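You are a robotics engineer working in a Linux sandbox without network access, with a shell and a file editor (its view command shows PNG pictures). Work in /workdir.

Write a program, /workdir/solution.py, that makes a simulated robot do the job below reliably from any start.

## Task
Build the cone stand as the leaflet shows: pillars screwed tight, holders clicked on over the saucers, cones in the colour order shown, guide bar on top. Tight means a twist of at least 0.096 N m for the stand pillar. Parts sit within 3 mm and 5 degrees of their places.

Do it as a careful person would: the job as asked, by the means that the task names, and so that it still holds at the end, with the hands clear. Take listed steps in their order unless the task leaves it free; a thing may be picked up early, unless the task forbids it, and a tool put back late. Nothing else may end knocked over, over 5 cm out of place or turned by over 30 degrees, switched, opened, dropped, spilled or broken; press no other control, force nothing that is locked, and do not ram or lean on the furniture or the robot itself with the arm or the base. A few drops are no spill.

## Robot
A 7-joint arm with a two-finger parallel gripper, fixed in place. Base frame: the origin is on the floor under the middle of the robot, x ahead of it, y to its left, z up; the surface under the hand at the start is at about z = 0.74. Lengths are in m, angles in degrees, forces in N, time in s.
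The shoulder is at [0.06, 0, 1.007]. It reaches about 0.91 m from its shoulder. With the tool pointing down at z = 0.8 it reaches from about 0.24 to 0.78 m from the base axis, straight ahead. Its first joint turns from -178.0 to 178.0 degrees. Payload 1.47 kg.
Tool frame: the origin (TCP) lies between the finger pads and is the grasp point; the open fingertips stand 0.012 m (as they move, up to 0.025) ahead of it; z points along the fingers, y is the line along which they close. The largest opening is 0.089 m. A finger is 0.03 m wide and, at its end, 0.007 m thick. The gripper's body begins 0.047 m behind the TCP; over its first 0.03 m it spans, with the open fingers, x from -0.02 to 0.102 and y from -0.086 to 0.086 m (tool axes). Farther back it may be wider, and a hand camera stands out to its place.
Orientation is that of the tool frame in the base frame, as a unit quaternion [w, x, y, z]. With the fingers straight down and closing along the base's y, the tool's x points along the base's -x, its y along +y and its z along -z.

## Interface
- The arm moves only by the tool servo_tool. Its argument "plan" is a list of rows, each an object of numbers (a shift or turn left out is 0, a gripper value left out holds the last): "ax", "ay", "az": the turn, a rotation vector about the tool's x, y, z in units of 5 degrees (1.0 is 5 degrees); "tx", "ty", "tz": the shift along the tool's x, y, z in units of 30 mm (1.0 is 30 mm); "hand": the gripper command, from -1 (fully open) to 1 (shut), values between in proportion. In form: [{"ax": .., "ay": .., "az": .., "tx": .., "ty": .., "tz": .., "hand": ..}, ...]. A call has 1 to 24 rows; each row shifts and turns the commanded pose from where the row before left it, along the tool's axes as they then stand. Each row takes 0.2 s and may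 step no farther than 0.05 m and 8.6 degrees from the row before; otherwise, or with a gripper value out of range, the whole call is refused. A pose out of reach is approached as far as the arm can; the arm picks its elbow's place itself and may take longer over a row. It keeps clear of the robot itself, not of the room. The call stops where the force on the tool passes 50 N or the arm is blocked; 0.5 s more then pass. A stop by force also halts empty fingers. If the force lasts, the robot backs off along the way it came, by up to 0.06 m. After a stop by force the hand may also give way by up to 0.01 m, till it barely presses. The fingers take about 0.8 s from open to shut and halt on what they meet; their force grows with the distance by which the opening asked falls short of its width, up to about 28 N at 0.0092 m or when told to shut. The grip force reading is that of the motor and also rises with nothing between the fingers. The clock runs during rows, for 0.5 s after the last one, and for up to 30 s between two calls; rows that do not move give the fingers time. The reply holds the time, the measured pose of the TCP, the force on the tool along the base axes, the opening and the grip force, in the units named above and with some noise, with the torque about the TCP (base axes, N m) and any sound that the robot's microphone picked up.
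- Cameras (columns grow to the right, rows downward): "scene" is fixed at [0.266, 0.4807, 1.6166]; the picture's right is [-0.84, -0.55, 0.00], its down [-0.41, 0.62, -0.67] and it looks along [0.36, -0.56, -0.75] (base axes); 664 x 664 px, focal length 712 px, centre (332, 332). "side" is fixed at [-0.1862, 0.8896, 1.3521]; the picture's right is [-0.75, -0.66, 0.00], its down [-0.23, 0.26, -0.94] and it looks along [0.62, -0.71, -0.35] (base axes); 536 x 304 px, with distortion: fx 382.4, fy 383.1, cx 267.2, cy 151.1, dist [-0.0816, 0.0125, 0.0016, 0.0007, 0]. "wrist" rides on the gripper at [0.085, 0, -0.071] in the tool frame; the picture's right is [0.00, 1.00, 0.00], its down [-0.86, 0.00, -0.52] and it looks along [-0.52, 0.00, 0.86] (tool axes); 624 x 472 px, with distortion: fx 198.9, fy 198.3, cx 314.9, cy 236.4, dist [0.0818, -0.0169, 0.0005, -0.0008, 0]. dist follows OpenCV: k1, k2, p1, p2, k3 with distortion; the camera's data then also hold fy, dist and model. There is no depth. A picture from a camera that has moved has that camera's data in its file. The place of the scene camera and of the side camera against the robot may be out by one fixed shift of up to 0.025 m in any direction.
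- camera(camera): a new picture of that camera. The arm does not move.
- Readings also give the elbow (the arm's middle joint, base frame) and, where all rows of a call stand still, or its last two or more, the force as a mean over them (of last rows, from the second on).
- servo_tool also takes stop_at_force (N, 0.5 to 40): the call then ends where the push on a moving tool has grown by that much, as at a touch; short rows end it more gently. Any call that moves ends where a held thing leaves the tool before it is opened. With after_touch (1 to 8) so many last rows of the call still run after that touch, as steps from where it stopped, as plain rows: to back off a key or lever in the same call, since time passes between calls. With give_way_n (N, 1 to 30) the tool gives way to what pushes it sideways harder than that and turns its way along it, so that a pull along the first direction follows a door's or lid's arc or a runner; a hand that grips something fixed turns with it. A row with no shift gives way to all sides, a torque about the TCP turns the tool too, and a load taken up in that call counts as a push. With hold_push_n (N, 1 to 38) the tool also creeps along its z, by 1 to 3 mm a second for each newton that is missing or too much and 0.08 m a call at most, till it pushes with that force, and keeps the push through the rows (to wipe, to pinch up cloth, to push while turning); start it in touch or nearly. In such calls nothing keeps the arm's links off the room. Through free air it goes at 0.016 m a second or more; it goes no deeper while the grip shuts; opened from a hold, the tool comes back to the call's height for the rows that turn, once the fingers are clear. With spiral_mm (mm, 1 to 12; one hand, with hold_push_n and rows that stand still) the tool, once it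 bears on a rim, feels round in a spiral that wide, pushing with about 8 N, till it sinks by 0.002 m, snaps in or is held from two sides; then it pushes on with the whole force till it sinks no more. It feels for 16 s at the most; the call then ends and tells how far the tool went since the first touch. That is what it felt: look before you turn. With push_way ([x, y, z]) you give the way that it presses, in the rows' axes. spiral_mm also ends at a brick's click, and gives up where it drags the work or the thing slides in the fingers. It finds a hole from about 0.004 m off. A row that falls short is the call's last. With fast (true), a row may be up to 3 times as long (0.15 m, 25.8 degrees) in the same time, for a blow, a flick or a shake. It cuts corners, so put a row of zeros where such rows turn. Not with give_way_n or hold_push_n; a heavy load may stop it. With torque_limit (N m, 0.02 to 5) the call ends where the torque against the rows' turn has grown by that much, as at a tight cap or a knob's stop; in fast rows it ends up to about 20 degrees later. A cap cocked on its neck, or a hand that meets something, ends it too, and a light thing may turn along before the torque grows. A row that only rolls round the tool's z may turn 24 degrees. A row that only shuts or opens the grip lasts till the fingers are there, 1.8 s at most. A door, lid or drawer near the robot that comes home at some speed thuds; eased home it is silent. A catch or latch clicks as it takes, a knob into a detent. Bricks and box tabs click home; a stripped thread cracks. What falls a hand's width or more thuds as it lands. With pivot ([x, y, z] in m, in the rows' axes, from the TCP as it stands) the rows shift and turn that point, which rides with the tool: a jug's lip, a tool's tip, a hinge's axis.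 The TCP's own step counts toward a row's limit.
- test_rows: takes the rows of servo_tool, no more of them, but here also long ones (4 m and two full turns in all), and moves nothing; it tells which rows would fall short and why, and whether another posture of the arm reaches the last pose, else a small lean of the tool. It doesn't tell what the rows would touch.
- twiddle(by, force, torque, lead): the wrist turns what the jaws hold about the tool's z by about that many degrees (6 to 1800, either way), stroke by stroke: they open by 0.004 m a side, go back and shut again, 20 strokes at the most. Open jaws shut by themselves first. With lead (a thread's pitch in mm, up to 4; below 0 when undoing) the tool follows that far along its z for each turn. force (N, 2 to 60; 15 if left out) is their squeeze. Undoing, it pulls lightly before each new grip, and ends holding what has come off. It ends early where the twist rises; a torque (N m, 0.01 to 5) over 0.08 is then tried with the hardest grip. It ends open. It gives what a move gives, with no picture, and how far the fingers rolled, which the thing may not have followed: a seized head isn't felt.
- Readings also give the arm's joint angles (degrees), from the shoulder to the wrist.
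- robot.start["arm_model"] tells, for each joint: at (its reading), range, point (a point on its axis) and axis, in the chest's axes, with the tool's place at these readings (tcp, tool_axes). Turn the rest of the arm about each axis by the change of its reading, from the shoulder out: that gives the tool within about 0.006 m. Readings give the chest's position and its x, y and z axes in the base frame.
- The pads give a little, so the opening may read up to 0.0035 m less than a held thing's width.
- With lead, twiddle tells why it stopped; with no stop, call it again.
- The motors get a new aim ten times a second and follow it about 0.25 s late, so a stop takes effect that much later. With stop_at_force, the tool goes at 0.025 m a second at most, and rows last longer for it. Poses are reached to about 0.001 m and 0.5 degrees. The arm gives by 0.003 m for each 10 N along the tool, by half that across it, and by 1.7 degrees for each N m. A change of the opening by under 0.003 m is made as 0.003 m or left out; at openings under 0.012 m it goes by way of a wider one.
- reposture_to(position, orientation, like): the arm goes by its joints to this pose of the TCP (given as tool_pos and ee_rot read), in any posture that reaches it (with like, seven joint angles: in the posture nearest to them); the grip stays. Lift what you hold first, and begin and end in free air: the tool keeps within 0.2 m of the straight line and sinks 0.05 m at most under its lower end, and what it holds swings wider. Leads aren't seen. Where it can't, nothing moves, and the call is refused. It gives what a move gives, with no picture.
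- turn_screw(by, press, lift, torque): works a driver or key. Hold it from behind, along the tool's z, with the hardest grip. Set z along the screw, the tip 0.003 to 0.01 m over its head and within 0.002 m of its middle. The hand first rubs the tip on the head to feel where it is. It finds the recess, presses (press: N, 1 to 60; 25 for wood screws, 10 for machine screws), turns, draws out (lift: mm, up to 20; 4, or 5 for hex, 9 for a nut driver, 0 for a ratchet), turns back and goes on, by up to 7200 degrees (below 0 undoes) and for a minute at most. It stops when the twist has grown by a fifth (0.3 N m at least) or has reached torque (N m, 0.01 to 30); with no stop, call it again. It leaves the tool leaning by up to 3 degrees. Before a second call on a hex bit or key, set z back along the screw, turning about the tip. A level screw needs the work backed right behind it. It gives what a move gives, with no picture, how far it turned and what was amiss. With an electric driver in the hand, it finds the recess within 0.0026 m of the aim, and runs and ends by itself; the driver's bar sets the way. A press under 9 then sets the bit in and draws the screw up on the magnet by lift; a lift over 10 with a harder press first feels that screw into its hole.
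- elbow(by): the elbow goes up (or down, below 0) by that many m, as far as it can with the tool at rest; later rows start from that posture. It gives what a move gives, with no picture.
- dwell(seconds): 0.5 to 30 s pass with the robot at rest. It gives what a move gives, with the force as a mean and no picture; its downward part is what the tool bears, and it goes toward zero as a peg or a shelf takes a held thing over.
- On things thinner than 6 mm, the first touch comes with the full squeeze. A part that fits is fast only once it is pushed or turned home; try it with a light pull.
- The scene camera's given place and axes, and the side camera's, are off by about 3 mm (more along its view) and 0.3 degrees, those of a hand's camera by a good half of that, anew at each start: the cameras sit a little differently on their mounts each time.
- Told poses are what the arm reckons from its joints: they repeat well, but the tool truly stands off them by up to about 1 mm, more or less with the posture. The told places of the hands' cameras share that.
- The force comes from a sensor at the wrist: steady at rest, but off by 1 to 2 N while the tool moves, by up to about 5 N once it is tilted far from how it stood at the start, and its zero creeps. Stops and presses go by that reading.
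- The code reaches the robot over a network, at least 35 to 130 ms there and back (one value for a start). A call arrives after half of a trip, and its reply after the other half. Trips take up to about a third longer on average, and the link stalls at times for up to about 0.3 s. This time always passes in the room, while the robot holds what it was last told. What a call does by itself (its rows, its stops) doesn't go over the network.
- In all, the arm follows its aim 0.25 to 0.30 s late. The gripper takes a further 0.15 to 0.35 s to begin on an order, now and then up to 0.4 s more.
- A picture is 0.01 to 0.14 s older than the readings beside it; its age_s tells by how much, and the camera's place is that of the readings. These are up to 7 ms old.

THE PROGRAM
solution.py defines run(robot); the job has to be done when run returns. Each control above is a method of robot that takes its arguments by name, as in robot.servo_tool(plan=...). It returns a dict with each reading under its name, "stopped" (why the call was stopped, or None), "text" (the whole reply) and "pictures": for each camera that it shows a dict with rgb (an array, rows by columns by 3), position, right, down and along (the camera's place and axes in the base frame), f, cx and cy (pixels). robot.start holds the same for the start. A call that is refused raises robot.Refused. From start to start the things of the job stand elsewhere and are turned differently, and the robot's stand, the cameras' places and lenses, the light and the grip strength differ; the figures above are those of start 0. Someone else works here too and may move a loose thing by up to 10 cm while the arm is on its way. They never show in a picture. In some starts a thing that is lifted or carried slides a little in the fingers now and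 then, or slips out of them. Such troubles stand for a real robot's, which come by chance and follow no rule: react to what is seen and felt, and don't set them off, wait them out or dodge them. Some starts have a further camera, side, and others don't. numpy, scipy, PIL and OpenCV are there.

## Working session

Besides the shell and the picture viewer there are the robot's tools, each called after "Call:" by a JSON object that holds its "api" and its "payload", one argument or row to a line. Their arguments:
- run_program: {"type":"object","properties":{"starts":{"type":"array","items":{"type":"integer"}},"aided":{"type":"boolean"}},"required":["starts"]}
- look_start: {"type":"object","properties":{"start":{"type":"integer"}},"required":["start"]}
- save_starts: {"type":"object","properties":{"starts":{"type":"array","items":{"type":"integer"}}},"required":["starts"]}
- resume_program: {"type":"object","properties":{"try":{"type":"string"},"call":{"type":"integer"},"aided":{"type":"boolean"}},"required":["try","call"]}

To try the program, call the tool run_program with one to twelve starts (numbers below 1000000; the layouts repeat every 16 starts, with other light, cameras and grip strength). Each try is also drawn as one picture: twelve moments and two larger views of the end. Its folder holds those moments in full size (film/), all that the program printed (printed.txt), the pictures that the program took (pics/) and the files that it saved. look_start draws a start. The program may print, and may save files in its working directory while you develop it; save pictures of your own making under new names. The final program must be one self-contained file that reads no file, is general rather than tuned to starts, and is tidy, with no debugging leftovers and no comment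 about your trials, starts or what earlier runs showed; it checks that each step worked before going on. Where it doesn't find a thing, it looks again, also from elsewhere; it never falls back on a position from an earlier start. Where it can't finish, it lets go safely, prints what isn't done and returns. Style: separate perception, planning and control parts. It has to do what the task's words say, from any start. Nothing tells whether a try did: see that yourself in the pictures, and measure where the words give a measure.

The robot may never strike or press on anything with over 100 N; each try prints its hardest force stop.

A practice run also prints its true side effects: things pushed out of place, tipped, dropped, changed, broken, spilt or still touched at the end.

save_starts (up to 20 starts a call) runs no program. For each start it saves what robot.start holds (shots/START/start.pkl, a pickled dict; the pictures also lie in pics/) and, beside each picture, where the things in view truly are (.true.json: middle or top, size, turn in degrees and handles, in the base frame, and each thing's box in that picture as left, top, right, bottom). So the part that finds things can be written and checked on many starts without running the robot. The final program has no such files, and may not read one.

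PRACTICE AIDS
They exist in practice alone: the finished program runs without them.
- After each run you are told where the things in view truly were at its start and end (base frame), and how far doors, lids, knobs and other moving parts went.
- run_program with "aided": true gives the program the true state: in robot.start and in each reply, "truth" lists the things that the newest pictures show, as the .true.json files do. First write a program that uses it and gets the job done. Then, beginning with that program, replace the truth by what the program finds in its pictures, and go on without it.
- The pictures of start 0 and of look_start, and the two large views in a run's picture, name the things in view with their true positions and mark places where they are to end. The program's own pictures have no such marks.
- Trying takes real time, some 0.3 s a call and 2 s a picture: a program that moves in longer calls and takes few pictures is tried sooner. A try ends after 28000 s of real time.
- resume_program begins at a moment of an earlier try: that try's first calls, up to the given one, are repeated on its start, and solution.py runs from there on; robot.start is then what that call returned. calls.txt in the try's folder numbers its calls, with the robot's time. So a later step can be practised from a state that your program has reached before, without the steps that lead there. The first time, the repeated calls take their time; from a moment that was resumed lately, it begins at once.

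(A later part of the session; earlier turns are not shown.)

View /workdir/v/a.png

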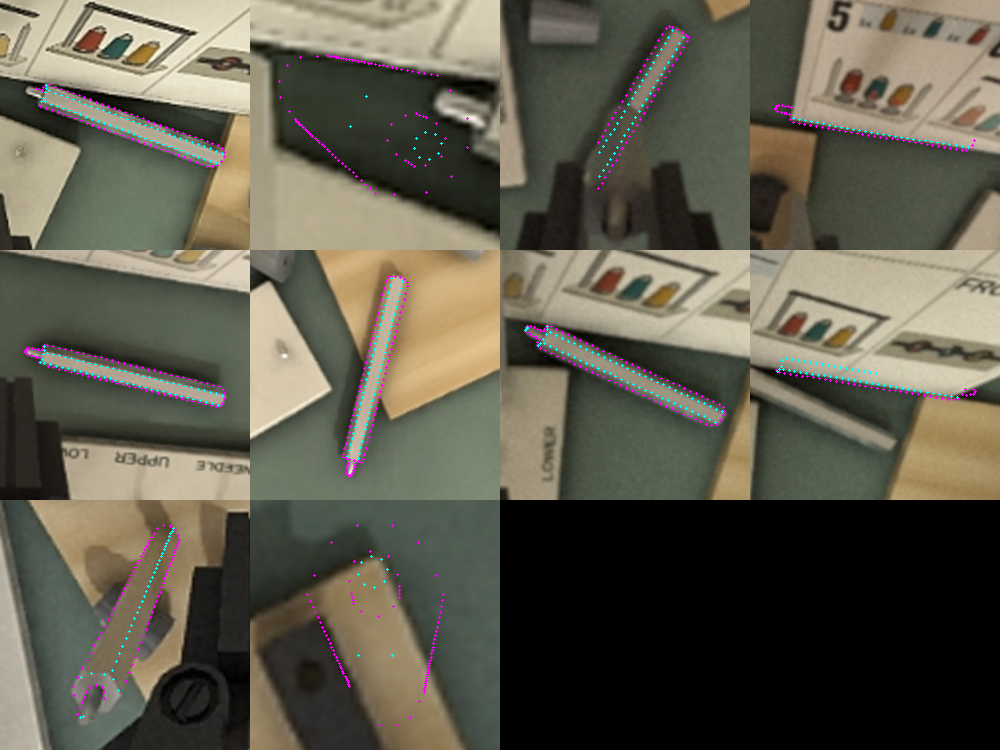

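```bash
cd /workdir; ls; wc -l src/*.py
```

```text
__pycache__
a.log
b.log
build.py
c.log
core.py
dev.py
dev_pil.py
dv.py
e1.py
e10.py
e11.py
e12.py
e12b.py
e13.py
e14.py
e15.py
e16.py
e17.py
e18.py
e19.py
e2.py
e20.py
e21.py
e22.py
e23.py
e24.py
e25.py
e26.py
e27.py
e28.py
e29.py
e3.py
e30.py
e31.py
e32.py
e33.py
e34.py
e35.py
e36.py
e4.py
e5.py
e6.py
e7.py
e8.py
e9.py
joints.txt
lg.sh
lib0.py
log.txt
p1.py
p2.py
p3.py
pics
runs
shots
solution.py
src
src_ctx3
start0
tools.py
v
   140 src/a_geometry.py
   134 src/b_kit.py
    91 src/c_robot.py
   717 src/d_perception.py
   428 src/e_planning.py
   139 src/f_control.py
   406 src/g_job.py
  2055 total
```

```bash
cd /workdir; cat src/a_geometry.py src/b_kit.py
```

```text
"""Builds a cone stand from its loose parts with one arm, a gripper and the wrist camera.

Sections: geometry, the kit, the robot's shape, perception, planning, control, the job.
Lengths are in metres, angles in degrees, and poses are 4 x 4 matrices in the base frame.
"""
import collections
import functools
import itertools
import re
from dataclasses import dataclass

import cv2
import numpy as np
from scipy import ndimage
from scipy.spatial import ConvexHull
from scipy.spatial.transform import Rotation

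# ======================================================================================
# Geometry
# ======================================================================================

UP = np.array([0.0, 0.0, 1.0])


def pose(position=(0, 0, 0), rotation=np.eye(3)):
    result = np.eye(4)
    result[:3, :3], result[:3, 3] = rotation, position
    return result


def shift(x=0.0, y=0.0, z=0.0):
    return pose((x, y, z))


def turn(axis, angle):
    """A pure rotation about "x", "y" or "z"."""
    i, j = {"x": (1, 2), "y": (2, 0), "z": (0, 1)}[axis]
    cos, sin = np.cos(np.radians(angle)), np.sin(np.radians(angle))
    result = np.eye(4)
    result[i, i], result[i, j], result[j, i], result[j, j] = cos, -sin, sin, cos
    return result


def inverse(frame):
    return pose(-frame[:3, 3] @ frame[:3, :3], frame[:3, :3].T)


def apply(frame, points):
    return np.asarray(points) @ frame[:3, :3].T + frame[:3, 3]


def unit(vectors):
    return vectors / np.maximum(np.linalg.norm(vectors, axis=-1, keepdims=True), 1e-12)


def wrap(angle):
    return (angle + 180.0) % 360.0 - 180.0


def bearing(vector):
    return np.degrees(np.arctan2(vector[1], vector[0]))


def angle_between(a, b):
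    return np.degrees(np.arccos(np.clip(unit(a) @ unit(b), -1, 1)))


def distance(a, b):
    return np.linalg.norm(a[:3, 3] - b[:3, 3])


def rotation_between(a, b):
    """The rotation vector (radians, in the axes of a) that turns pose a into pose b."""
    return cv2.Rodrigues(a[:3, :3].T @ b[:3, :3])[0].ravel()


def nudged(frame, step):
    """The pose after a shift step[:3] and a rotation step[3:] (radians) in its own axes."""
    return frame @ pose(step[:3], cv2.Rodrigues(np.array(step[3:], float))[0])


def blend(a, b, share):
    """The pose that share of the straight way from a to b."""
    rotation = a[:3, :3] @ cv2.Rodrigues(share * rotation_between(a, b))[0]
    return pose(a[:3, 3] + share * (b[:3, 3] - a[:3, 3]), rotation)


class Solid:
    """A convex polyhedron. If it has a colour, its edges are used to find it in pictures."""

    def __init__(self, corners, colour=None):
        self.corners, self.colour = np.array(corners, float), colour
        hull = ConvexHull(self.corners)
        planes = np.unique(hull.equations.round(6) + 0.0, axis=0)
        self.normals, self.offsets = planes[:, :3], planes[:, 3]
        spacing = np.clip(np.ptp(self.corners, axis=0).max() / 30, 0.003, 0.008)
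        samples = []
        for face, neighbours in enumerate(hull.neighbors):
            for other in neighbours[neighbours > face]:
                first, second = hull.equations[[face, other], :3]
                if first @ second > 0.9999:
                    continue
                a, b = self.corners[np.intersect1d(*hull.simplices[[face, other]])]
                count = max(1, round(np.linalg.norm(b - a) / spacing))
                samples += [(a + (b - a) * (k + 0.5) / count, unit(b - a), first, second)
                            for k in range(count)]
        self.edge_points, self.edge_ways, *self.edge_faces = np.transpose(samples, (1, 0, 2))
        self.edge_sharp = np.sum(self.edge_faces[0] * self.edge_faces[1], axis=1) < 0.7

    def gap(self, points):
        """A lower bound of each point's distance; below zero inside."""
        return (points @ self.normals.T + self.offsets).max(axis=-1)

    def hides(self, points, eye, margin):
        """Whether the solid, grown by margin, lies between each point and the eye."""
        start = points @ self.normals.T + self.offsets - margin
        slope = (eye - points) @ self.normals.T + 1e-12
        crossing = -start / slope
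        enter = np.where(slope < 0, crossing, 0.0).max(axis=1)
        leave = np.where(slope > 0, crossing, 1.0).min(axis=1)
        return np.maximum(enter, 0) < np.minimum(leave, 1)


class Ring:
    """A circular edge on a part's upper face, such as the mouth of a hole."""

    def __init__(self, radius, height, x=0.0):
        self.outward = np.array(lathe((1, 0), sides=12 if radius < 0.01 else 28))
        self.points = (x, 0, height) + radius * self.outward
        self.ways = np.cross(UP, self.outward)


def block(length, width, bottom, top):
    return list(itertools.product((-length / 2, length / 2), (-width / 2, width / 2), (bottom, top)))


def lathe(*rings, sides=28, at=(0.0, 0.0)):
    """Corners of a body of revolution about z, from rings of (radius, height)."""
    angles = np.arange(sides) * 2 * np.pi / sides
    return [(at[0] + r * np.cos(a), at[1] + r * np.sin(a), z) for r, z in rings for a in angles]
# ======================================================================================
# The kit: shapes of the parts, each in its own frame (origin at its foot, z along its axis)
# ======================================================================================

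TABLE = 0.74
BOARD_THICKNESS = 0.009
BASE_TOP = 0.016
SPINDLES = [(x, 0.005) for x in (-0.075, 0.0, 0.075)]  # left to right, lettering in front
STUDS = [(x, 0.005) for x in (-0.128, 0.128)]
PEGS = [(0.02, -0.005), (0.10, -0.005), (-0.02, 0.005), (-0.10, 0.005)]  # for either way round
SPINDLE_TOP, STUD_TOP = 0.068, 0.025
PILLAR_SHOULDER, PILLAR_LENGTH = 0.165, 0.180
THREAD_PITCH = 1.25  # mm
LEAFLET_SIZE, LEAFLET_LEAN = (0.42, 0.297), 29.5
LEAFLET_FACE = shift(z=0.004) @ turn("x", 90 - LEAFLET_LEAN)  # x to the reader's right, y up the page
CONE_COLOURS = ("red", "teal", "yellow")


@dataclass
class Rest:
    """One way in which a thing lies on the table, and how the search for it goes."""
    frame: np.ndarray  # the thing's pose over the point of the table under its middle
    slices: tuple  # heights over the table at which its cross-section is sought
    yaws: tuple = (0,)
    flips: tuple = (0,)  # further turns that look alike in cross-section
    slack: tuple = (0.006, 3.0)  # how far its height and tilt may differ from this rest
    cue: str = None  # what to seek, if not its colour


@dataclass
class Kind:
    name: str
    count: int
    solids: list
    rests: list
    round: bool = False
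    level_tilts: tuple = (0.0,)  # the tilts at which it rests on a level surface
    rings: tuple = ()

    def __post_init__(self):
        self.colour = self.solids[0].colour
        self.least_match = 0.11 if self.colour in CONE_COLOURS else 0.16  # yarn has soft edges
        self.loose = self.colour not in ("white", "wood")  # a part that goes onto the base
        self.plate = not self.loose and self.name != "leaflet"
        self.corners = np.vstack([solid.corners for solid in self.solids])
        self.middle = (self.corners.min(axis=0) + self.corners.max(axis=0)) / 2
        self.radius = np.linalg.norm(self.corners - self.middle, axis=1).max()


def lying(length, height, tilt):
    """Pose of a round part on its side, with its middle at that height."""
    return shift(z=height) @ turn("y", tilt) @ shift(z=-length / 2)


def make_kinds():
    half, whole = tuple(range(0, 180, 15)), tuple(range(0, 360, 20))
    fine = tuple(range(0, 180, 3))
    between = BOARD_THICKNESS / 2
    width, height = LEAFLET_SIZE
    page = apply(LEAFLET_FACE @ shift(y=height / 2), block(width, height, -0.002, 0))
    prop = [(x, y, z) for x in (-0.19, 0.19) for y, z in ((0.02, 0), (0.193, 0), (0.135, 0.22))]
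    kinds = [
        Kind("leaflet", 1, [Solid(page, "white"), Solid(prop)],
             [Rest(shift(), (0.012, 0.04, 0.08), tuple(range(0, 360, 3)), slack=(0.001, 1.0))]),
        Kind("pillar board", 1,
             [Solid(block(0.30, 0.21, 0, BOARD_THICKNESS), "wood")]
             + [Solid(lathe((0.003, BOARD_THICKNESS), (0.003, 0.018), sides=6, at=at)) for at in PEGS],
             [Rest(shift(), (0.008,), fine, slack=(0.001, 0.1))]),
        Kind("cone board", 1, [Solid(block(0.29, 0.20, 0, BOARD_THICKNESS), "wood")],
             [Rest(shift(), (0.008,), fine, slack=(0.001, 0.1))]),
        Kind("base", 1,
             [Solid(block(0.30, 0.11, 0, BASE_TOP), "white")]
             + [Solid(lathe((0.003, BASE_TOP), (0.003, SPINDLE_TOP), sides=8, at=at))
                for at in SPINDLES]
             + [Solid(lathe((0.004, BASE_TOP), (0.004, STUD_TOP), sides=8, at=at)) for at in STUDS],
             [Rest(shift(), (0.015,), fine, slack=(0.001, 0.1))]),
        Kind("bar", 1, [Solid(block(0.28, 0.02, 0, 0.008), "black")],
             [Rest(shift(z=z), (z + 0.006,), fine, slack=(0.005, 2.0)) for z in (0.017, 0.003)],
             rings=[Ring(0.0064, 0.0085, x) for x, _ in SPINDLES] + [Ring(0.004, 0.008, x) for x, _ in STUDS]),
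        Kind("saucer", 3, [Solid(lathe((0.0284, 0), (0.0288, 0.012)), "black")],
             [Rest(shift(z=0.007), (0.014,), slack=(0.006, 12.0))], True, (0.0, 180.0),
             [Ring(0.0042, 0.0026), Ring(0.0263, 0.012)]),
        Kind("holder", 3, [Solid(lathe((0.017, 0), (0.0118, 0.05)), "grey")],
             [Rest(lying(0.05, 0.015 + between, 95.7), (0.02,), half, (0, 180)),
              Rest(shift(z=between), (0.012, 0.03, 0.046))], True, (0.0, 95.8),
             [Ring(0.0027, 0.05)])]
    for colour in CONE_COLOURS:
        kinds.append(Kind(
            colour + " cone", 1,
            [Solid(lathe((0.021, 0.008), (0.0275, 0.0135), (0.0205, 0.0855), (0.013, 0.089)), colour),
             Solid(lathe((0.023, 0), (0.023, 0.003)), "plain"),
             Solid(lathe((0.0125, 0.089), (0.0116, 0.1)), "plain")],
            [Rest(shift(z=0.007), (0.025, 0.055, 0.085))]
            + [Rest(lying(0.1, z, tilt), (z,), half, (0, 180), (0.008, 12.0))
               for z, tilt in ((0.025, 95.6), (0.038, 82.0))], True, (0.0, 95.6)))
    kinds.append(Kind(
        "pillar", 2,
        [Solid(lathe((0.0098, 0), (0.0098, PILLAR_SHOULDER), sides=6), "plain"),
         Solid(lathe((0.0035, PILLAR_SHOULDER), (0.0035, PILLAR_LENGTH - 0.004), (0.002, PILLAR_LENGTH),
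                     sides=8), "plain")],
        [Rest(shift(z=BOARD_THICKNESS), (0.03, 0.055, 0.08, 0.105, 0.13, 0.155),
              flips=(0, 20, 40), slack=(0.004, 0.5), cue="upright edges"),
         Rest(lying(PILLAR_SHOULDER, 0.0085 + between, 90) @ turn("z", 30), (0.014,), fine, (0, 180),
              (0.006, 6.0), "pale")], level_tilts=(0.0, 90.0)))
    return {kind.name: kind for kind in kinds}


KINDS = make_kinds()


@dataclass(eq=False)
class Thing:
    kind: Kind
    pose: np.ndarray
    match: float = 0.0  # the share of its outline that the pictures confirmed
    support: float = 0.0  # the same for all its edges, inner ones too
    slack: tuple = (0.002, 3.0)  # how unsure its height and its tilt are
    seat: np.ndarray = None  # once mounted, its pose in the frame of the base

    @property
    def middle(self):
        return apply(self.pose, self.kind.middle)

    @property
    def tilt(self):
        return angle_between(self.pose[:3, 2], UP)

    @property
    def attitude(self):
        return "upright" if self.tilt < 45 else "lying" if self.tilt < 135 else "upturned"

    def gap(self, points):
        local = apply(inverse(self.pose), points)
        return np.min([solid.gap(local) for solid in self.kind.solids], axis=0)
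```

```bash
cd /workdir; cat src/c_robot.py
```

```text
# ======================================================================================
# The robot's shape and joints
# ======================================================================================

OPEN = 0.089


def fingertip_reach(opening):
    """How far the fingertips stand ahead of the TCP; they swing on 55 mm links."""
    return np.sqrt(0.055 ** 2 - (opening / 2 - 0.009) ** 2) - 0.030


@functools.lru_cache(maxsize=None)
def finger_spheres(opening):
    """Both fingers with their links, as rows of (x, y, z, radius) in the tool frame."""
    pad, tip = opening / 2, fingertip_reach(opening)
    swing = np.arcsin((pad - 0.009) / 0.055) + np.radians(24)
    knee = np.array([0.035 + 0.044 * np.sin(swing), -0.092 + 0.044 * np.cos(swing)])
    chain = np.array([(0.035, -0.092), knee, (pad + 0.022, tip - 0.060), (pad + 0.011, tip - 0.047)])
    spheres = [(x, pad + y, tip, 0.0) for x in (-0.015, 0.015) for y in (0, 0.007)]
    spheres += [(x, pad + 0.0035, tip - back, 0.0035)
                for x in np.linspace(-0.0115, 0.0115, 5) for back in (0.0035, 0.009)]
    spheres += [(x, pad + 0.007, tip - back, 0.007)
                for x in (-0.008, 0, 0.008) for back in (0.016, 0.024, 0.032, 0.04)]
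    spheres += [(0, *(a + share * (b - a)), 0.013)
                for a, b in zip(chain, chain[1:]) for share in (0.5, 1.0)]
    return np.vstack([spheres, np.array(spheres) * (1, -1, 1, 1)])


HAND_BODY = np.array(
    [(x, y, -0.054, 0.008) for x in (-0.014, 0.014) for y in np.linspace(-0.04, 0.04, 11)]
    + [(0, y, -0.067, 0.021) for y in np.linspace(-0.032, 0.032, 5)]
    + [(0, y, -0.088, 0.032) for y in (-0.021, 0, 0.021)]
    + [(0, y, z, 0.039) for y in (-0.015, 0.015) for z in (-0.112, -0.138)]
    + [(0, 0, z, 0.046) for z in (-0.17, -0.2, -0.23)]
    + [(0, -0.04, -0.165, 0.018)]
    + [(-0.043, y, z, 0.016) for y in (-0.007, 0.007) for z in (-0.093, -0.111)])
CAMERA_BODY = np.array([(0.092, 0, -0.075, 0.02), (0.088, 0, -0.09, 0.02), (0.06, 0, -0.108, 0.014)])


def hand_spheres(opening):
    return np.vstack([finger_spheres(round(min(opening, OPEN), 3)), HAND_BODY, CAMERA_BODY])


SHOULDER = np.array([0.06, 0.0, 1.007])
UPPER_ARM, FOREARM, FOREARM_BEND = 0.2977, 0.3512, np.radians(12.75)
WRIST_BEHIND, WRIST_ASIDE = 0.247, 0.076
LAST_JOINT_RANGE = 155.0
LEAST_SPARE, PLANNED_SPARE = 0.001, 0.006  # of the arm's reach: on the way, and at a pose to work in

Posture = collections.namedtuple("Posture", "spheres last_joint spare strain")


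def arm_posture(tools):
    """The elbow-up posture for an array of tool poses, with the reach that it has to spare."""
    def dot(a, b):
        return np.sum(a * b, axis=1, keepdims=True)

    axis = tools[:, :3, 2]
    flange = tools[:, :3, 3] - WRIST_BEHIND * axis
    outward = aside = unit((flange - SHOULDER) * (1, 1, 0))
    for _ in range(5):
        wrist = flange - WRIST_ASIDE * aside
        span = np.linalg.norm(wrist - SHOULDER, axis=1, keepdims=True)
        along = (wrist - SHOULDER) / span
        above = unit(UP - along[:, 2:] * along)
        ahead = np.clip((span ** 2 + UPPER_ARM ** 2 - FOREARM ** 2) / (2 * span), -UPPER_ARM, UPPER_ARM)
        elbow = SHOULDER + ahead * along + np.sqrt(UPPER_ARM ** 2 - ahead ** 2) * above
        chord = unit(wrist - elbow)
        forearm = (np.cos(FOREARM_BEND) * chord
                   + np.sin(FOREARM_BEND) * np.cross(np.cross(along, above), chord))
        straight = dot(forearm, axis)
        aside = unit(forearm - straight * axis)
    last = np.degrees(np.arctan2(-dot(aside, tools[:, :3, 1]), dot(aside, tools[:, :3, 0])))
    facing = dot(aside, outward)
    spare = np.min([UPPER_ARM + FOREARM - span, dot(wrist - SHOULDER, outward) - 0.145,
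                    0.991 - straight, (straight + 0.78) / 5, (facing + 0.03) / 5], axis=0)
    strain = (0.4 * (last / LAST_JOINT_RANGE) ** 2 + 0.5 * (1 - facing)
              + 5 * np.maximum(straight - 0.8, 0))
    centres = [flange, (flange + wrist) / 2] + [wrist - back * forearm for back in (0, 0.07, 0.14, 0.21)]
    radii = np.tile([0.055, 0.06, 0.075, 0.07, 0.07, 0.07], (len(tools), 1))
    return Posture(np.dstack([np.stack(centres, axis=1), radii]), last[:, 0], spare[:, 0], strain[:, 0])


def pointing(heading, lean=0.0):
    """The tool pointing down, with the camera's side towards heading and the tips leaning that way."""
    return turn("z", heading) @ turn("x", 180) @ turn("y", lean)


def around_shoulder(radius, azimuth, height):
    return shift(*SHOULDER[:2], height) @ turn("z", azimuth) @ shift(x=radius)
```

```bash
cd /workdir; sed -n 1,380p src/d_perception.py
```

```text
# ======================================================================================
# Perception
# ======================================================================================

# Mean and spread of (greenness, log red/blue, log brightness), each less that of the table.
PALETTE = {
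    "table": ((0.0, 0.0, 0.0), (0.018, 0.09, 0.35)),
    "wood": ((-0.037, 0.50, 0.25), (0.022, 0.12, 0.35)),
    "white": ((-0.085, 0.14, 0.65), (0.02, 0.08, 0.22)),
    "grey": ((-0.097, 0.02, 0.0), (0.02, 0.07, 0.25)),
    "black": ((-0.105, 0.09, -0.9), (0.03, 0.11, 0.25)),
    "cloth": ((-0.11, -0.29, 0.0), (0.025, 0.08, 0.45)),
    "teal": ((0.23, -0.62, -0.3), (0.07, 0.16, 0.4)),
    "red": ((-0.23, 1.15, -0.1), (0.06, 0.22, 0.4)),
    "yellow": ((0.29, 1.3, 0.1), (0.09, 0.22, 0.4))}
CONTRASTS = np.float32([[-1.5, 3.0, -1.5], [1.2, 0.0, -1.2], [1 / 3, 1 / 3, 1 / 3]])
FLAT = (0.0003, 0.1)  # slack of a thing that rests on a level surface
COARSE = (0.006, 0.004, 0.003, 0.002, 0.001, 0.001)  # how far edges are sought, round by round
FINE = (0.002, 0.0015, 0.001, 0.001)
HOLLOW_CONTRAST = 0.25
CELL = 0.004
GRID_X, GRID_Y = np.arange(0.2, 1.0, CELL), np.arange(-0.72, 0.72, CELL)


def log_colours(rgb):
    red, green, blue = cv2.split(np.log(cv2.GaussianBlur(np.float32(rgb), (0, 0), 0.7) + 4))
    return cv2.merge([green - (red + blue) / 2, red - blue, (red + green + blue) / 3])


def sample(image, pixels):
    """Bilinear values of an image at an array of (column, row) places."""
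    shape = pixels.shape[:-1]
    flat = np.float32(pixels).reshape(-1, 2)
    padded = np.zeros((-(-max(len(flat), 1) // 512) * 512, 2), np.float32)
    padded[:len(flat)] = flat
    values = cv2.remap(image, padded.reshape(-1, 512, 2), None, cv2.INTER_LINEAR,
                       borderMode=cv2.BORDER_REPLICATE)
    return values.reshape(len(padded), -1)[:len(flat)].reshape(shape + image.shape[2:])


class Camera:
    """The wrist camera: its lens, the error of its mount and its colour cast."""

    def __init__(self, picture, tool):
        self.size = picture["rgb"].shape[1::-1]
        self.focal = np.array([picture["f"], picture.get("fy", picture["f"])])
        self.centre = np.array([picture["cx"], picture["cy"]]) - 0.5  # of pixel middles
        self.distortion = np.array(picture.get("dist", np.zeros(5)), float)
        self.mount = inverse(tool) @ self.told_pose(picture)
        self.error = np.eye(4)
        self.table_colour = None
        matrix = np.array([[self.focal[0], 0, self.centre[0]], [0, self.focal[1], self.centre[1]],
                           [0, 0, 1]])
        pixels = np.float64(np.dstack(np.meshgrid(*map(np.arange, self.size))))
        flat = cv2.undistortPoints(pixels.reshape(-1, 1, 2), matrix, self.distortion)
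        self.rays = unit(np.dstack([flat.reshape(pixels.shape), np.ones(pixels.shape[:2])]))
        self.masks = {}

    @staticmethod
    def told_pose(picture):
        return pose(picture["position"], np.transpose([picture[k] for k in ("right", "down", "along")]))

    def project(self, points):
        """Pixels of points in the camera's frame, and whether they fall in the picture."""
        depth = np.maximum(points[..., 2], 1e-4)
        x, y = np.clip(points[..., 0] / depth, -9, 9), np.clip(points[..., 1] / depth, -9, 9)
        k1, k2, p1, p2, k3 = self.distortion
        r2 = x * x + y * y
        radial = 1 + r2 * (k1 + r2 * (k2 + r2 * k3))
        pixels = np.stack([x * radial + 2 * p1 * x * y + p2 * (r2 + 2 * x * x),
                           y * radial + 2 * p2 * x * y + p1 * (r2 + 2 * y * y)], axis=-1)
        pixels = pixels * self.focal + self.centre
        inside = np.all((pixels > 3) & (pixels < np.array(self.size) - 4), axis=-1)
        return pixels, inside & (r2 < 3.5) & (points[..., 2] > 0.02)

    def free_of_hand(self, opening):
        """1 where the hand does not block the picture."""
        key = round(opening / 0.002)
        if key not in self.masks:
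            spheres = hand_spheres(key * 0.002)[:-len(CAMERA_BODY)]
            centres = apply(inverse(self.mount @ self.error), spheres[:, :3])
            ranges = np.linalg.norm(centres, axis=1)
            limits = np.sqrt(1 - np.minimum((spheres[:, 3] + 0.003) / ranges, 1) ** 2)
            free = np.all(self.rays[1::4, 1::4] @ unit(centres).T < limits, axis=-1)
            self.masks[key] = cv2.resize(np.float32(free), self.size)
        return self.masks[key]

    def balance(self, colours, free):
        """The table's colour in this picture; the table is the widest greenish area."""
        pixels = cv2.blur(colours, (5, 5))[::4, ::4][free[::4, ::4] > 0.5]
        if self.table_colour is None:
            counts, *edges = np.histogram2d(*pixels[:, :2].T, (60, 60), ((-0.1, 0.3), (-0.6, 0.6)))
            counts = ndimage.gaussian_filter(counts, 1.5)
            rivals = np.argwhere((counts == ndimage.maximum_filter(counts, 7))
                                 & (counts > 0.25 * counts.max()))
            peak = max(rivals, key=lambda cell: cell[0] - 0.3 * cell[1])
            self.table_colour = np.array([edges[0][peak[0]], edges[1][peak[1]], 0.0])
            chroma_follows = True
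        else:
            chroma_follows = False
        table = pixels[np.all(np.abs(pixels - self.table_colour)[:, :2] < (0.025, 0.1), axis=1)]
        if len(table) > 300:
            first = 0 if chroma_follows else 2
            self.table_colour[first:] = np.median(table, axis=0)[first:]
        return np.float32(self.table_colour)


class View:
    """One wrist picture, with each pixel's likelihood of each colour of the palette."""

    def __init__(self, camera, picture, tcp, opening):
        self.camera, self.rgb, self.opening = camera, picture["rgb"], opening
        self.tool = pose(tcp, camera.told_pose(picture)[:3, :3] @ camera.mount[:3, :3].T)
        self.free = camera.free_of_hand(opening)
        colours = log_colours(self.rgb)
        colours -= camera.balance(colours, self.free)
        self.contrast = cv2.transform(cv2.GaussianBlur(np.float32(self.rgb), (0, 0), 0.6), CONTRASTS)
        smooth = cv2.GaussianBlur(colours, (0, 0), 0.8)
        odds = {}
        for name, (mean, spread) in PALETTE.items():
            misfit = cv2.transform(np.square((smooth - np.float32(mean)) / np.float32(spread)),
                                   np.ones((1, 3), np.float32))
            odds[name] = 1 / np.square(np.square(1 + misfit / 6))
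        total = sum(odds.values()) + np.float32(0.002)
        self.likely = {name: value / total for name, value in odds.items()}
        self.likely["plain"] = 1 - sum(self.likely[name] for name in CONE_COLOURS + ("cloth", "black"))
        self.likely["pale"] = self.likely["white"] + self.likely["grey"]
        self.cues = {}

    @property
    def pose(self):
        return self.tool @ self.camera.mount @ self.camera.error

    def project(self, points):
        """Pixels of points in the base frame, and whether the hand leaves them in sight."""
        pixels, inside = self.camera.project(apply(inverse(self.pose), points))
        return pixels, inside & (sample(self.free, pixels) > 0.5)

    def leave_out(self, thing):
        """Marks the pixels that a thing covers as blocked."""
        self.free = self.free.copy()
        for solid in thing.kind.solids:
            points = apply(inverse(self.pose) @ thing.pose, np.vstack([solid.corners, solid.edge_points]))
            pixels, inside = self.camera.project(points)
            if inside.any():
                hull = cv2.convexHull(np.int32(pixels[inside].round()))
                cv2.fillConvexPoly(self.free, hull, 0.0)
                cv2.polylines(self.free, [hull], True, 0.0, 9)

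    def evidence(self, cue):
        """Per pixel: above 0 if it shows the cue, below 0 if it shows bare ground instead."""
        if cue not in self.cues and cue == "upright edges":
            self.cues[cue] = self.between_upright_edges()
        elif cue not in self.cues:
            ground = sum(self.likely[name] for name in ("table", "wood") if name != cue)
            self.cues[cue] = self.likely[cue] - 1.5 * ground
        return self.cues[cue]

    def between_upright_edges(self):
        """Evidence for a shiny post, which has no colour of its own: edges on both sides."""
        rays, project = self.camera.rays, self.camera.project
        pixels = project(rays)[0]
        way = np.float32(unit(project(rays + 0.01 * self.pose[2, :3])[0] - pixels))
        side = way[..., ::-1] * np.float32((1, -1))
        streaks = sum(sample(self.contrast, pixels + k * way) for k in range(-6, 7, 2)) / 7
        across, along = (np.linalg.norm(sample(image, pixels + step) - sample(image, pixels - step), axis=-1)
                         for image, step in ((streaks, side), (cv2.blur(self.contrast, (3, 3)), way)))
        edges = np.clip((across - 1.5 * along) / (streaks[..., 2] + 8) / 0.05 - 0.4, 0, 1)
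        left, right = (np.max([sample(edges, pixels + sign * k * side) for k in range(0, 15, 2)], axis=0)
                       for sign in (-1, 1))
        return 1.5 * np.minimum(left, right) * (self.likely["plain"] - self.likely["white"]) - 0.3


class Slices:
    """Evidence of several views, merged on level grids over the table."""

    def __init__(self, views):
        self.views, self.lookups, self.maps = views, {}, {}
        self.cells = np.dstack(np.meshgrid(GRID_X, GRID_Y, [0.0], indexing="ij"))

    def at(self, cue, height):
        if height not in self.lookups:
            projected = [view.project(self.cells + UP * (TABLE + height)) for view in self.views]
            self.lookups[height] = [(np.float32(pixels), seen) for pixels, seen in projected]
        if (cue, height) not in self.maps:
            lookups = self.lookups[height]
            total = sum(sample(view.evidence(cue), pixels) * seen
                        for view, (pixels, seen) in zip(self.views, lookups))
            count = sum(np.float32(seen) for _, seen in lookups)
            self.maps[cue, height] = total / np.maximum(count, min(2, len(self.views)))
        return self.maps[cue, height]


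@functools.lru_cache(maxsize=None)
def template(name, rest_index, yaw, height):
    """A kind's cross-section as a filter: its mean inside, less half the mean of a band round it."""
    kind = KINDS[name]
    frame = turn("z", yaw) @ kind.rests[rest_index].frame
    reach = int((np.abs(apply(frame, kind.solids[0].corners)[:, :2]).max() + 0.016) / CELL)
    steps = np.arange(-reach, reach + 1) * CELL
    cells = np.dstack(np.meshgrid(steps, steps, [height], indexing="ij"))
    inside = np.uint8(kind.solids[0].gap(apply(inverse(frame), cells)) < 0.0015)
    band = cv2.dilate(inside, cv2.getStructuringElement(cv2.MORPH_ELLIPSE, (7, 7))) - inside
    return np.float32(inside / max(inside.sum(), 1) - 0.5 * band / max(band.sum(), 1))


def search(kind, slices, limit):
    """The likeliest places of a kind, as (rest, pose on the table)."""
    found = []
    for index, rest in enumerate(kind.rests):
        scores = np.array([
            np.mean([cv2.filter2D(np.maximum(slices.at(rest.cue or kind.colour, height), -0.5), -1,
                                  template(kind.name, index, yaw, height),
                                  borderType=cv2.BORDER_CONSTANT) for height in rest.slices], axis=0)
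            for yaw in rest.yaws])
        best = scores.max(axis=0)
        peaks = np.argwhere((best == ndimage.maximum_filter(best, 9)) & (best > 0.2))
        for i, j in sorted(peaks, key=lambda cell: -best[tuple(cell)])[:limit]:
            place = shift(GRID_X[i], GRID_Y[j], TABLE) @ turn("z", rest.yaws[scores[:, i, j].argmax()])
            found.append((rest, place))
    return found


def outline(thing, view, others, with_rings=True):
    """The visible edge points of a thing, in pieces of (colour, points, ways, outward, on rim)."""
    eye = apply(inverse(thing.pose), view.pose[:3, 3])
    sight = unit(thing.middle - view.pose[:3, 3])
    nearby = [other for other in others if other is not thing and np.linalg.norm(
        np.cross(other.middle - thing.middle, sight)) < other.kind.radius + thing.kind.radius]
    blockers = [(inverse(other.pose) @ thing.pose, solid) for other in nearby for solid in other.kind.solids]

    def unhidden(points, keep, blockers):
        keep = np.flatnonzero(keep)
        keep = keep[view.project(apply(thing.pose, points[keep]))[1]]
        for frame, blocker in blockers:
            starts = apply(frame, points[keep] + 0.004 * unit(eye - points[keep]))
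            keep = keep[~blocker.hides(starts, apply(frame, eye), 0.001)]
        return keep

    pieces = []
    for solid in thing.kind.solids:
        if solid.colour is not None:
            points, faces = solid.edge_points, solid.edge_faces
            first, second = (np.sum(normals * unit(eye - points), axis=1) for normals in faces)
            rim = (first > 0) != (second > 0)
            own = [(np.eye(4), other) for other in thing.kind.solids if other is not solid]
            keep = unhidden(points, rim | (solid.edge_sharp & (first > 0.1) & (second > 0.1)), blockers + own)
            pieces.append((solid.colour, points[keep], solid.edge_ways[keep], (faces[0] + faces[1])[keep],
                           rim[keep]))
    for ring in thing.kind.rings if with_rings else ():
        towards = eye - ring.points
        keep = unhidden(ring.points, (unit(towards)[:, 2] > 0.35) & (np.linalg.norm(towards, axis=1) < 0.27),
                        blockers)
        pieces.append(("plain", ring.points[keep], ring.ways[keep], ring.outward[keep], keep < 0))
    return [piece for piece in pieces if len(piece[1])]


def measure_edges(thing, view, pieces, reach):
    """Seeks each outline point's edge across the outline, about as far off as reach.

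    Returns rows of: the miss in pixels, its weight, whether it is a rim point, and its
    derivatives by a small move of the thing (6) and of the camera (6).
    """
    frame = inverse(view.pose) @ thing.pose
    project, rows = view.camera.project, []
    for colour, points, ways, outward, rim in pieces:
        seen = apply(frame, points)
        pixels = project(seen)[0]
        slopes = np.stack([(project(seen + 1e-5 * axis)[0] - pixels) / 1e-5 for axis in np.eye(3)], -1)
        across = unit(np.einsum("nij,nj->ni", slopes, ways @ frame[:3, :3].T))[:, ::-1] * (1, -1)
        gain = np.einsum("ni,nij->nj", across, slopes)
        sign = np.where(np.sum(gain * (outward @ frame[:3, :3].T), axis=1) < 0, -1, 1)[:, None]
        across, gain = across * sign, gain * sign
        spread = np.clip(reach * np.linalg.norm(gain, axis=1), 1.2, 14)[:, None]
        span = int(2 * spread.max()) + 4
        steps = np.arange(-span, span + 0.1, 0.5)
        line = pixels[:, None] + steps[:, None] * across[:, None]
        sideways = across[:, None, ::-1] * (1, -1)
        profile = sum(sample(view.contrast, line + k * sideways) for k in (-1.5, 0, 1.5)) / 3
        strength = np.linalg.norm(profile[:, 5:-3] - profile[:, 3:-5], axis=-1)
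        strength /= profile[..., 2].mean(axis=1, keepdims=True) + 8
        steps, trust = steps[4:-4], np.ones_like(strength)
        own = sample(view.likely[colour], line)
        inner = np.maximum(own, np.roll(own, 4, axis=1)) if colour in CONE_COLOURS else own
        border = inner[:, :-8] - (0 if colour == "plain" else own[:, 8:])
        if colour == "grey":  # its shaded faces look black
            own = own + sample(view.likely["black"], line)
            border = np.maximum(border, own[:, :-8] - own[:, 8:])
        if colour == "black":  # it mirrors the colours round it, but stays darker than they are
            border = np.maximum(border, np.log((profile[:, 8:, 2] + 8) / (profile[:, :-8, 2] + 8)) - 0.2)
        trust[rim] = 0.15 + 0.85 * np.clip(border, 0, 1)[rim]
        peak = np.pad((strength[:, 1:-1] >= strength[:, :-2]) & (strength[:, 1:-1] > strength[:, 2:]),
                      ((0, 0), (1, 1)))
        merit = peak * trust * strength / (strength + 0.08) * (sample(view.free, line)[:, 4:-4] > 0.3)
        best = np.clip((merit * np.exp(-0.5 * (steps / spread) ** 2)).argmax(axis=1), 1, len(steps) - 2)
        each = np.arange(len(best))
        before, top, after = (strength[each, best + k] for k in (-1, 0, 1))
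        miss = steps[best] + np.clip(0.25 * (after - before) / (2 * top - before - after + 1e-9), -1, 1)
        own_gain = gain @ frame[:3, :3]
        weight = merit[each, best] / (1 + (miss / spread[:, 0] / 0.6) ** 2) * np.where(rim, 1, 0.5)
        underside = unit(outward) @ thing.pose[2, :3] < -0.6  # blurred by its own shadow
        rows.append(np.column_stack([
            miss, weight * np.where(underside, 0.4, 1), rim * np.where(underside, 0.4, 1),
            own_gain, np.cross(points - thing.kind.middle, own_gain), -gain, -np.cross(seen, gain)]))
    return np.vstack(rows) if rows else np.zeros((0, 15))


def stiffness(frame, places, angles, axes=np.eye(4)):
    """A prior on a pose, in its own axes, from its spreads along and about the given axes."""
    spreads = np.r_[places, np.radians(angles)]
    change = np.kron(np.eye(2), axes[:3, :3].T @ frame[:3, :3])
    return change.T @ np.diag(spreads ** -2) @ change


def resting_stiffness(thing, place=0.008, yaw=20.0):
    height, tilt = thing.slack
    return stiffness(thing.pose, (place, place, height), (tilt, tilt, yaw))


def by_sides(facing):
    """How far each of some directions in a plane belongs to each of eight sides."""
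    return np.maximum(facing @ np.transpose(lathe((1, 0), sides=8))[:2], 0) ** 4


def confirmed_share(rows, frame):
    """The share of a rim that meets edges, on the side where that is least."""
    rows = rows[rows[:, 2] > 0]
    overall = rows[:, 1].sum() / (rows[:, 2].sum() + 10)
    sides = by_sides(unit(rows[:, 3:6] @ frame[:2, :3].T))
    weakest = ((rows[:, 1] @ sides + 3 * overall) / (rows[:, 2] @ sides + 3)).min()
    return np.sqrt(overall * weakest)


def normal_equations(rows):
    """Least squares for one view's rows, allowing that blur swells or shrinks the whole rim."""
    weights = rows[:, 1] / (1 + len(rows) / 60)
    columns = np.c_[rows[:, 3:], rows[:, 0], rows[:, 2] > 0]
    sums = columns.T @ (columns * weights[:, None])
    sums -= np.outer(sums[-1], sums[-1]) / (sums[-1, -1] + 1.5)
    return sums[:12, :12], sums[:12, 12]


def fit(priors, views, others, reaches=COARSE, calibrate=False):
    """Moves things so that their outlines meet the edges in the views.

    priors maps each thing to the stiffness with which it is tied to its present pose.
    With calibrate, the error of the camera's mount is fitted along with them.
    """
    things, camera = list(priors), views[0].camera
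    size = 6 * len(things) + 6
    moved = np.zeros(size)
    moved[-6:] = *camera.error[:3, 3], *rotation_between(np.eye(4), camera.error)
    ties = np.zeros((size, size))
    for k, thing in enumerate(things):
        ties[6 * k:6 * k + 6, 6 * k:6 * k + 6] = priors[thing]
    ties[-6:, -6:] = stiffness(np.eye(4), [0.003] * 3, [0.2] * 3)
    free = slice(0, size if calibrate else size - 6)
    for step_count, reach in enumerate(reaches):
        if step_count % 2 == 0:
            outlines = {thing: [outline(thing, view, others, reach <= 0.003) for view in views]
                        for thing in things}
        normal, pull = ties.copy(), -ties @ moved
        for k, thing in enumerate(things):
            per_view = [measure_edges(thing, view, pieces, reach)
                        for view, pieces in zip(views, outlines[thing])]
            index = np.r_[6 * k:6 * k + 6, size - 6:size]
            for rows in per_view:
                more_normal, more_pull = normal_equations(rows)
                normal[np.ix_(index, index)] += more_normal
                pull[index] += more_pull
            rows = np.vstack(per_view)
            thing.match = confirmed_share(rows, thing.pose)
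            thing.support = rows[:, 1].sum() / (len(rows) + 10)
        step = np.zeros(size)
        step[free] = np.linalg.solve(normal[free, free], pull[free])
        moved += step
        for k, thing in enumerate(things):
            middle = pose(thing.kind.middle)
            thing.pose = nudged(thing.pose @ middle, step[6 * k:6 * k + 6]) @ inverse(middle)
        camera.error = nudged(camera.error, step[-6:])
```

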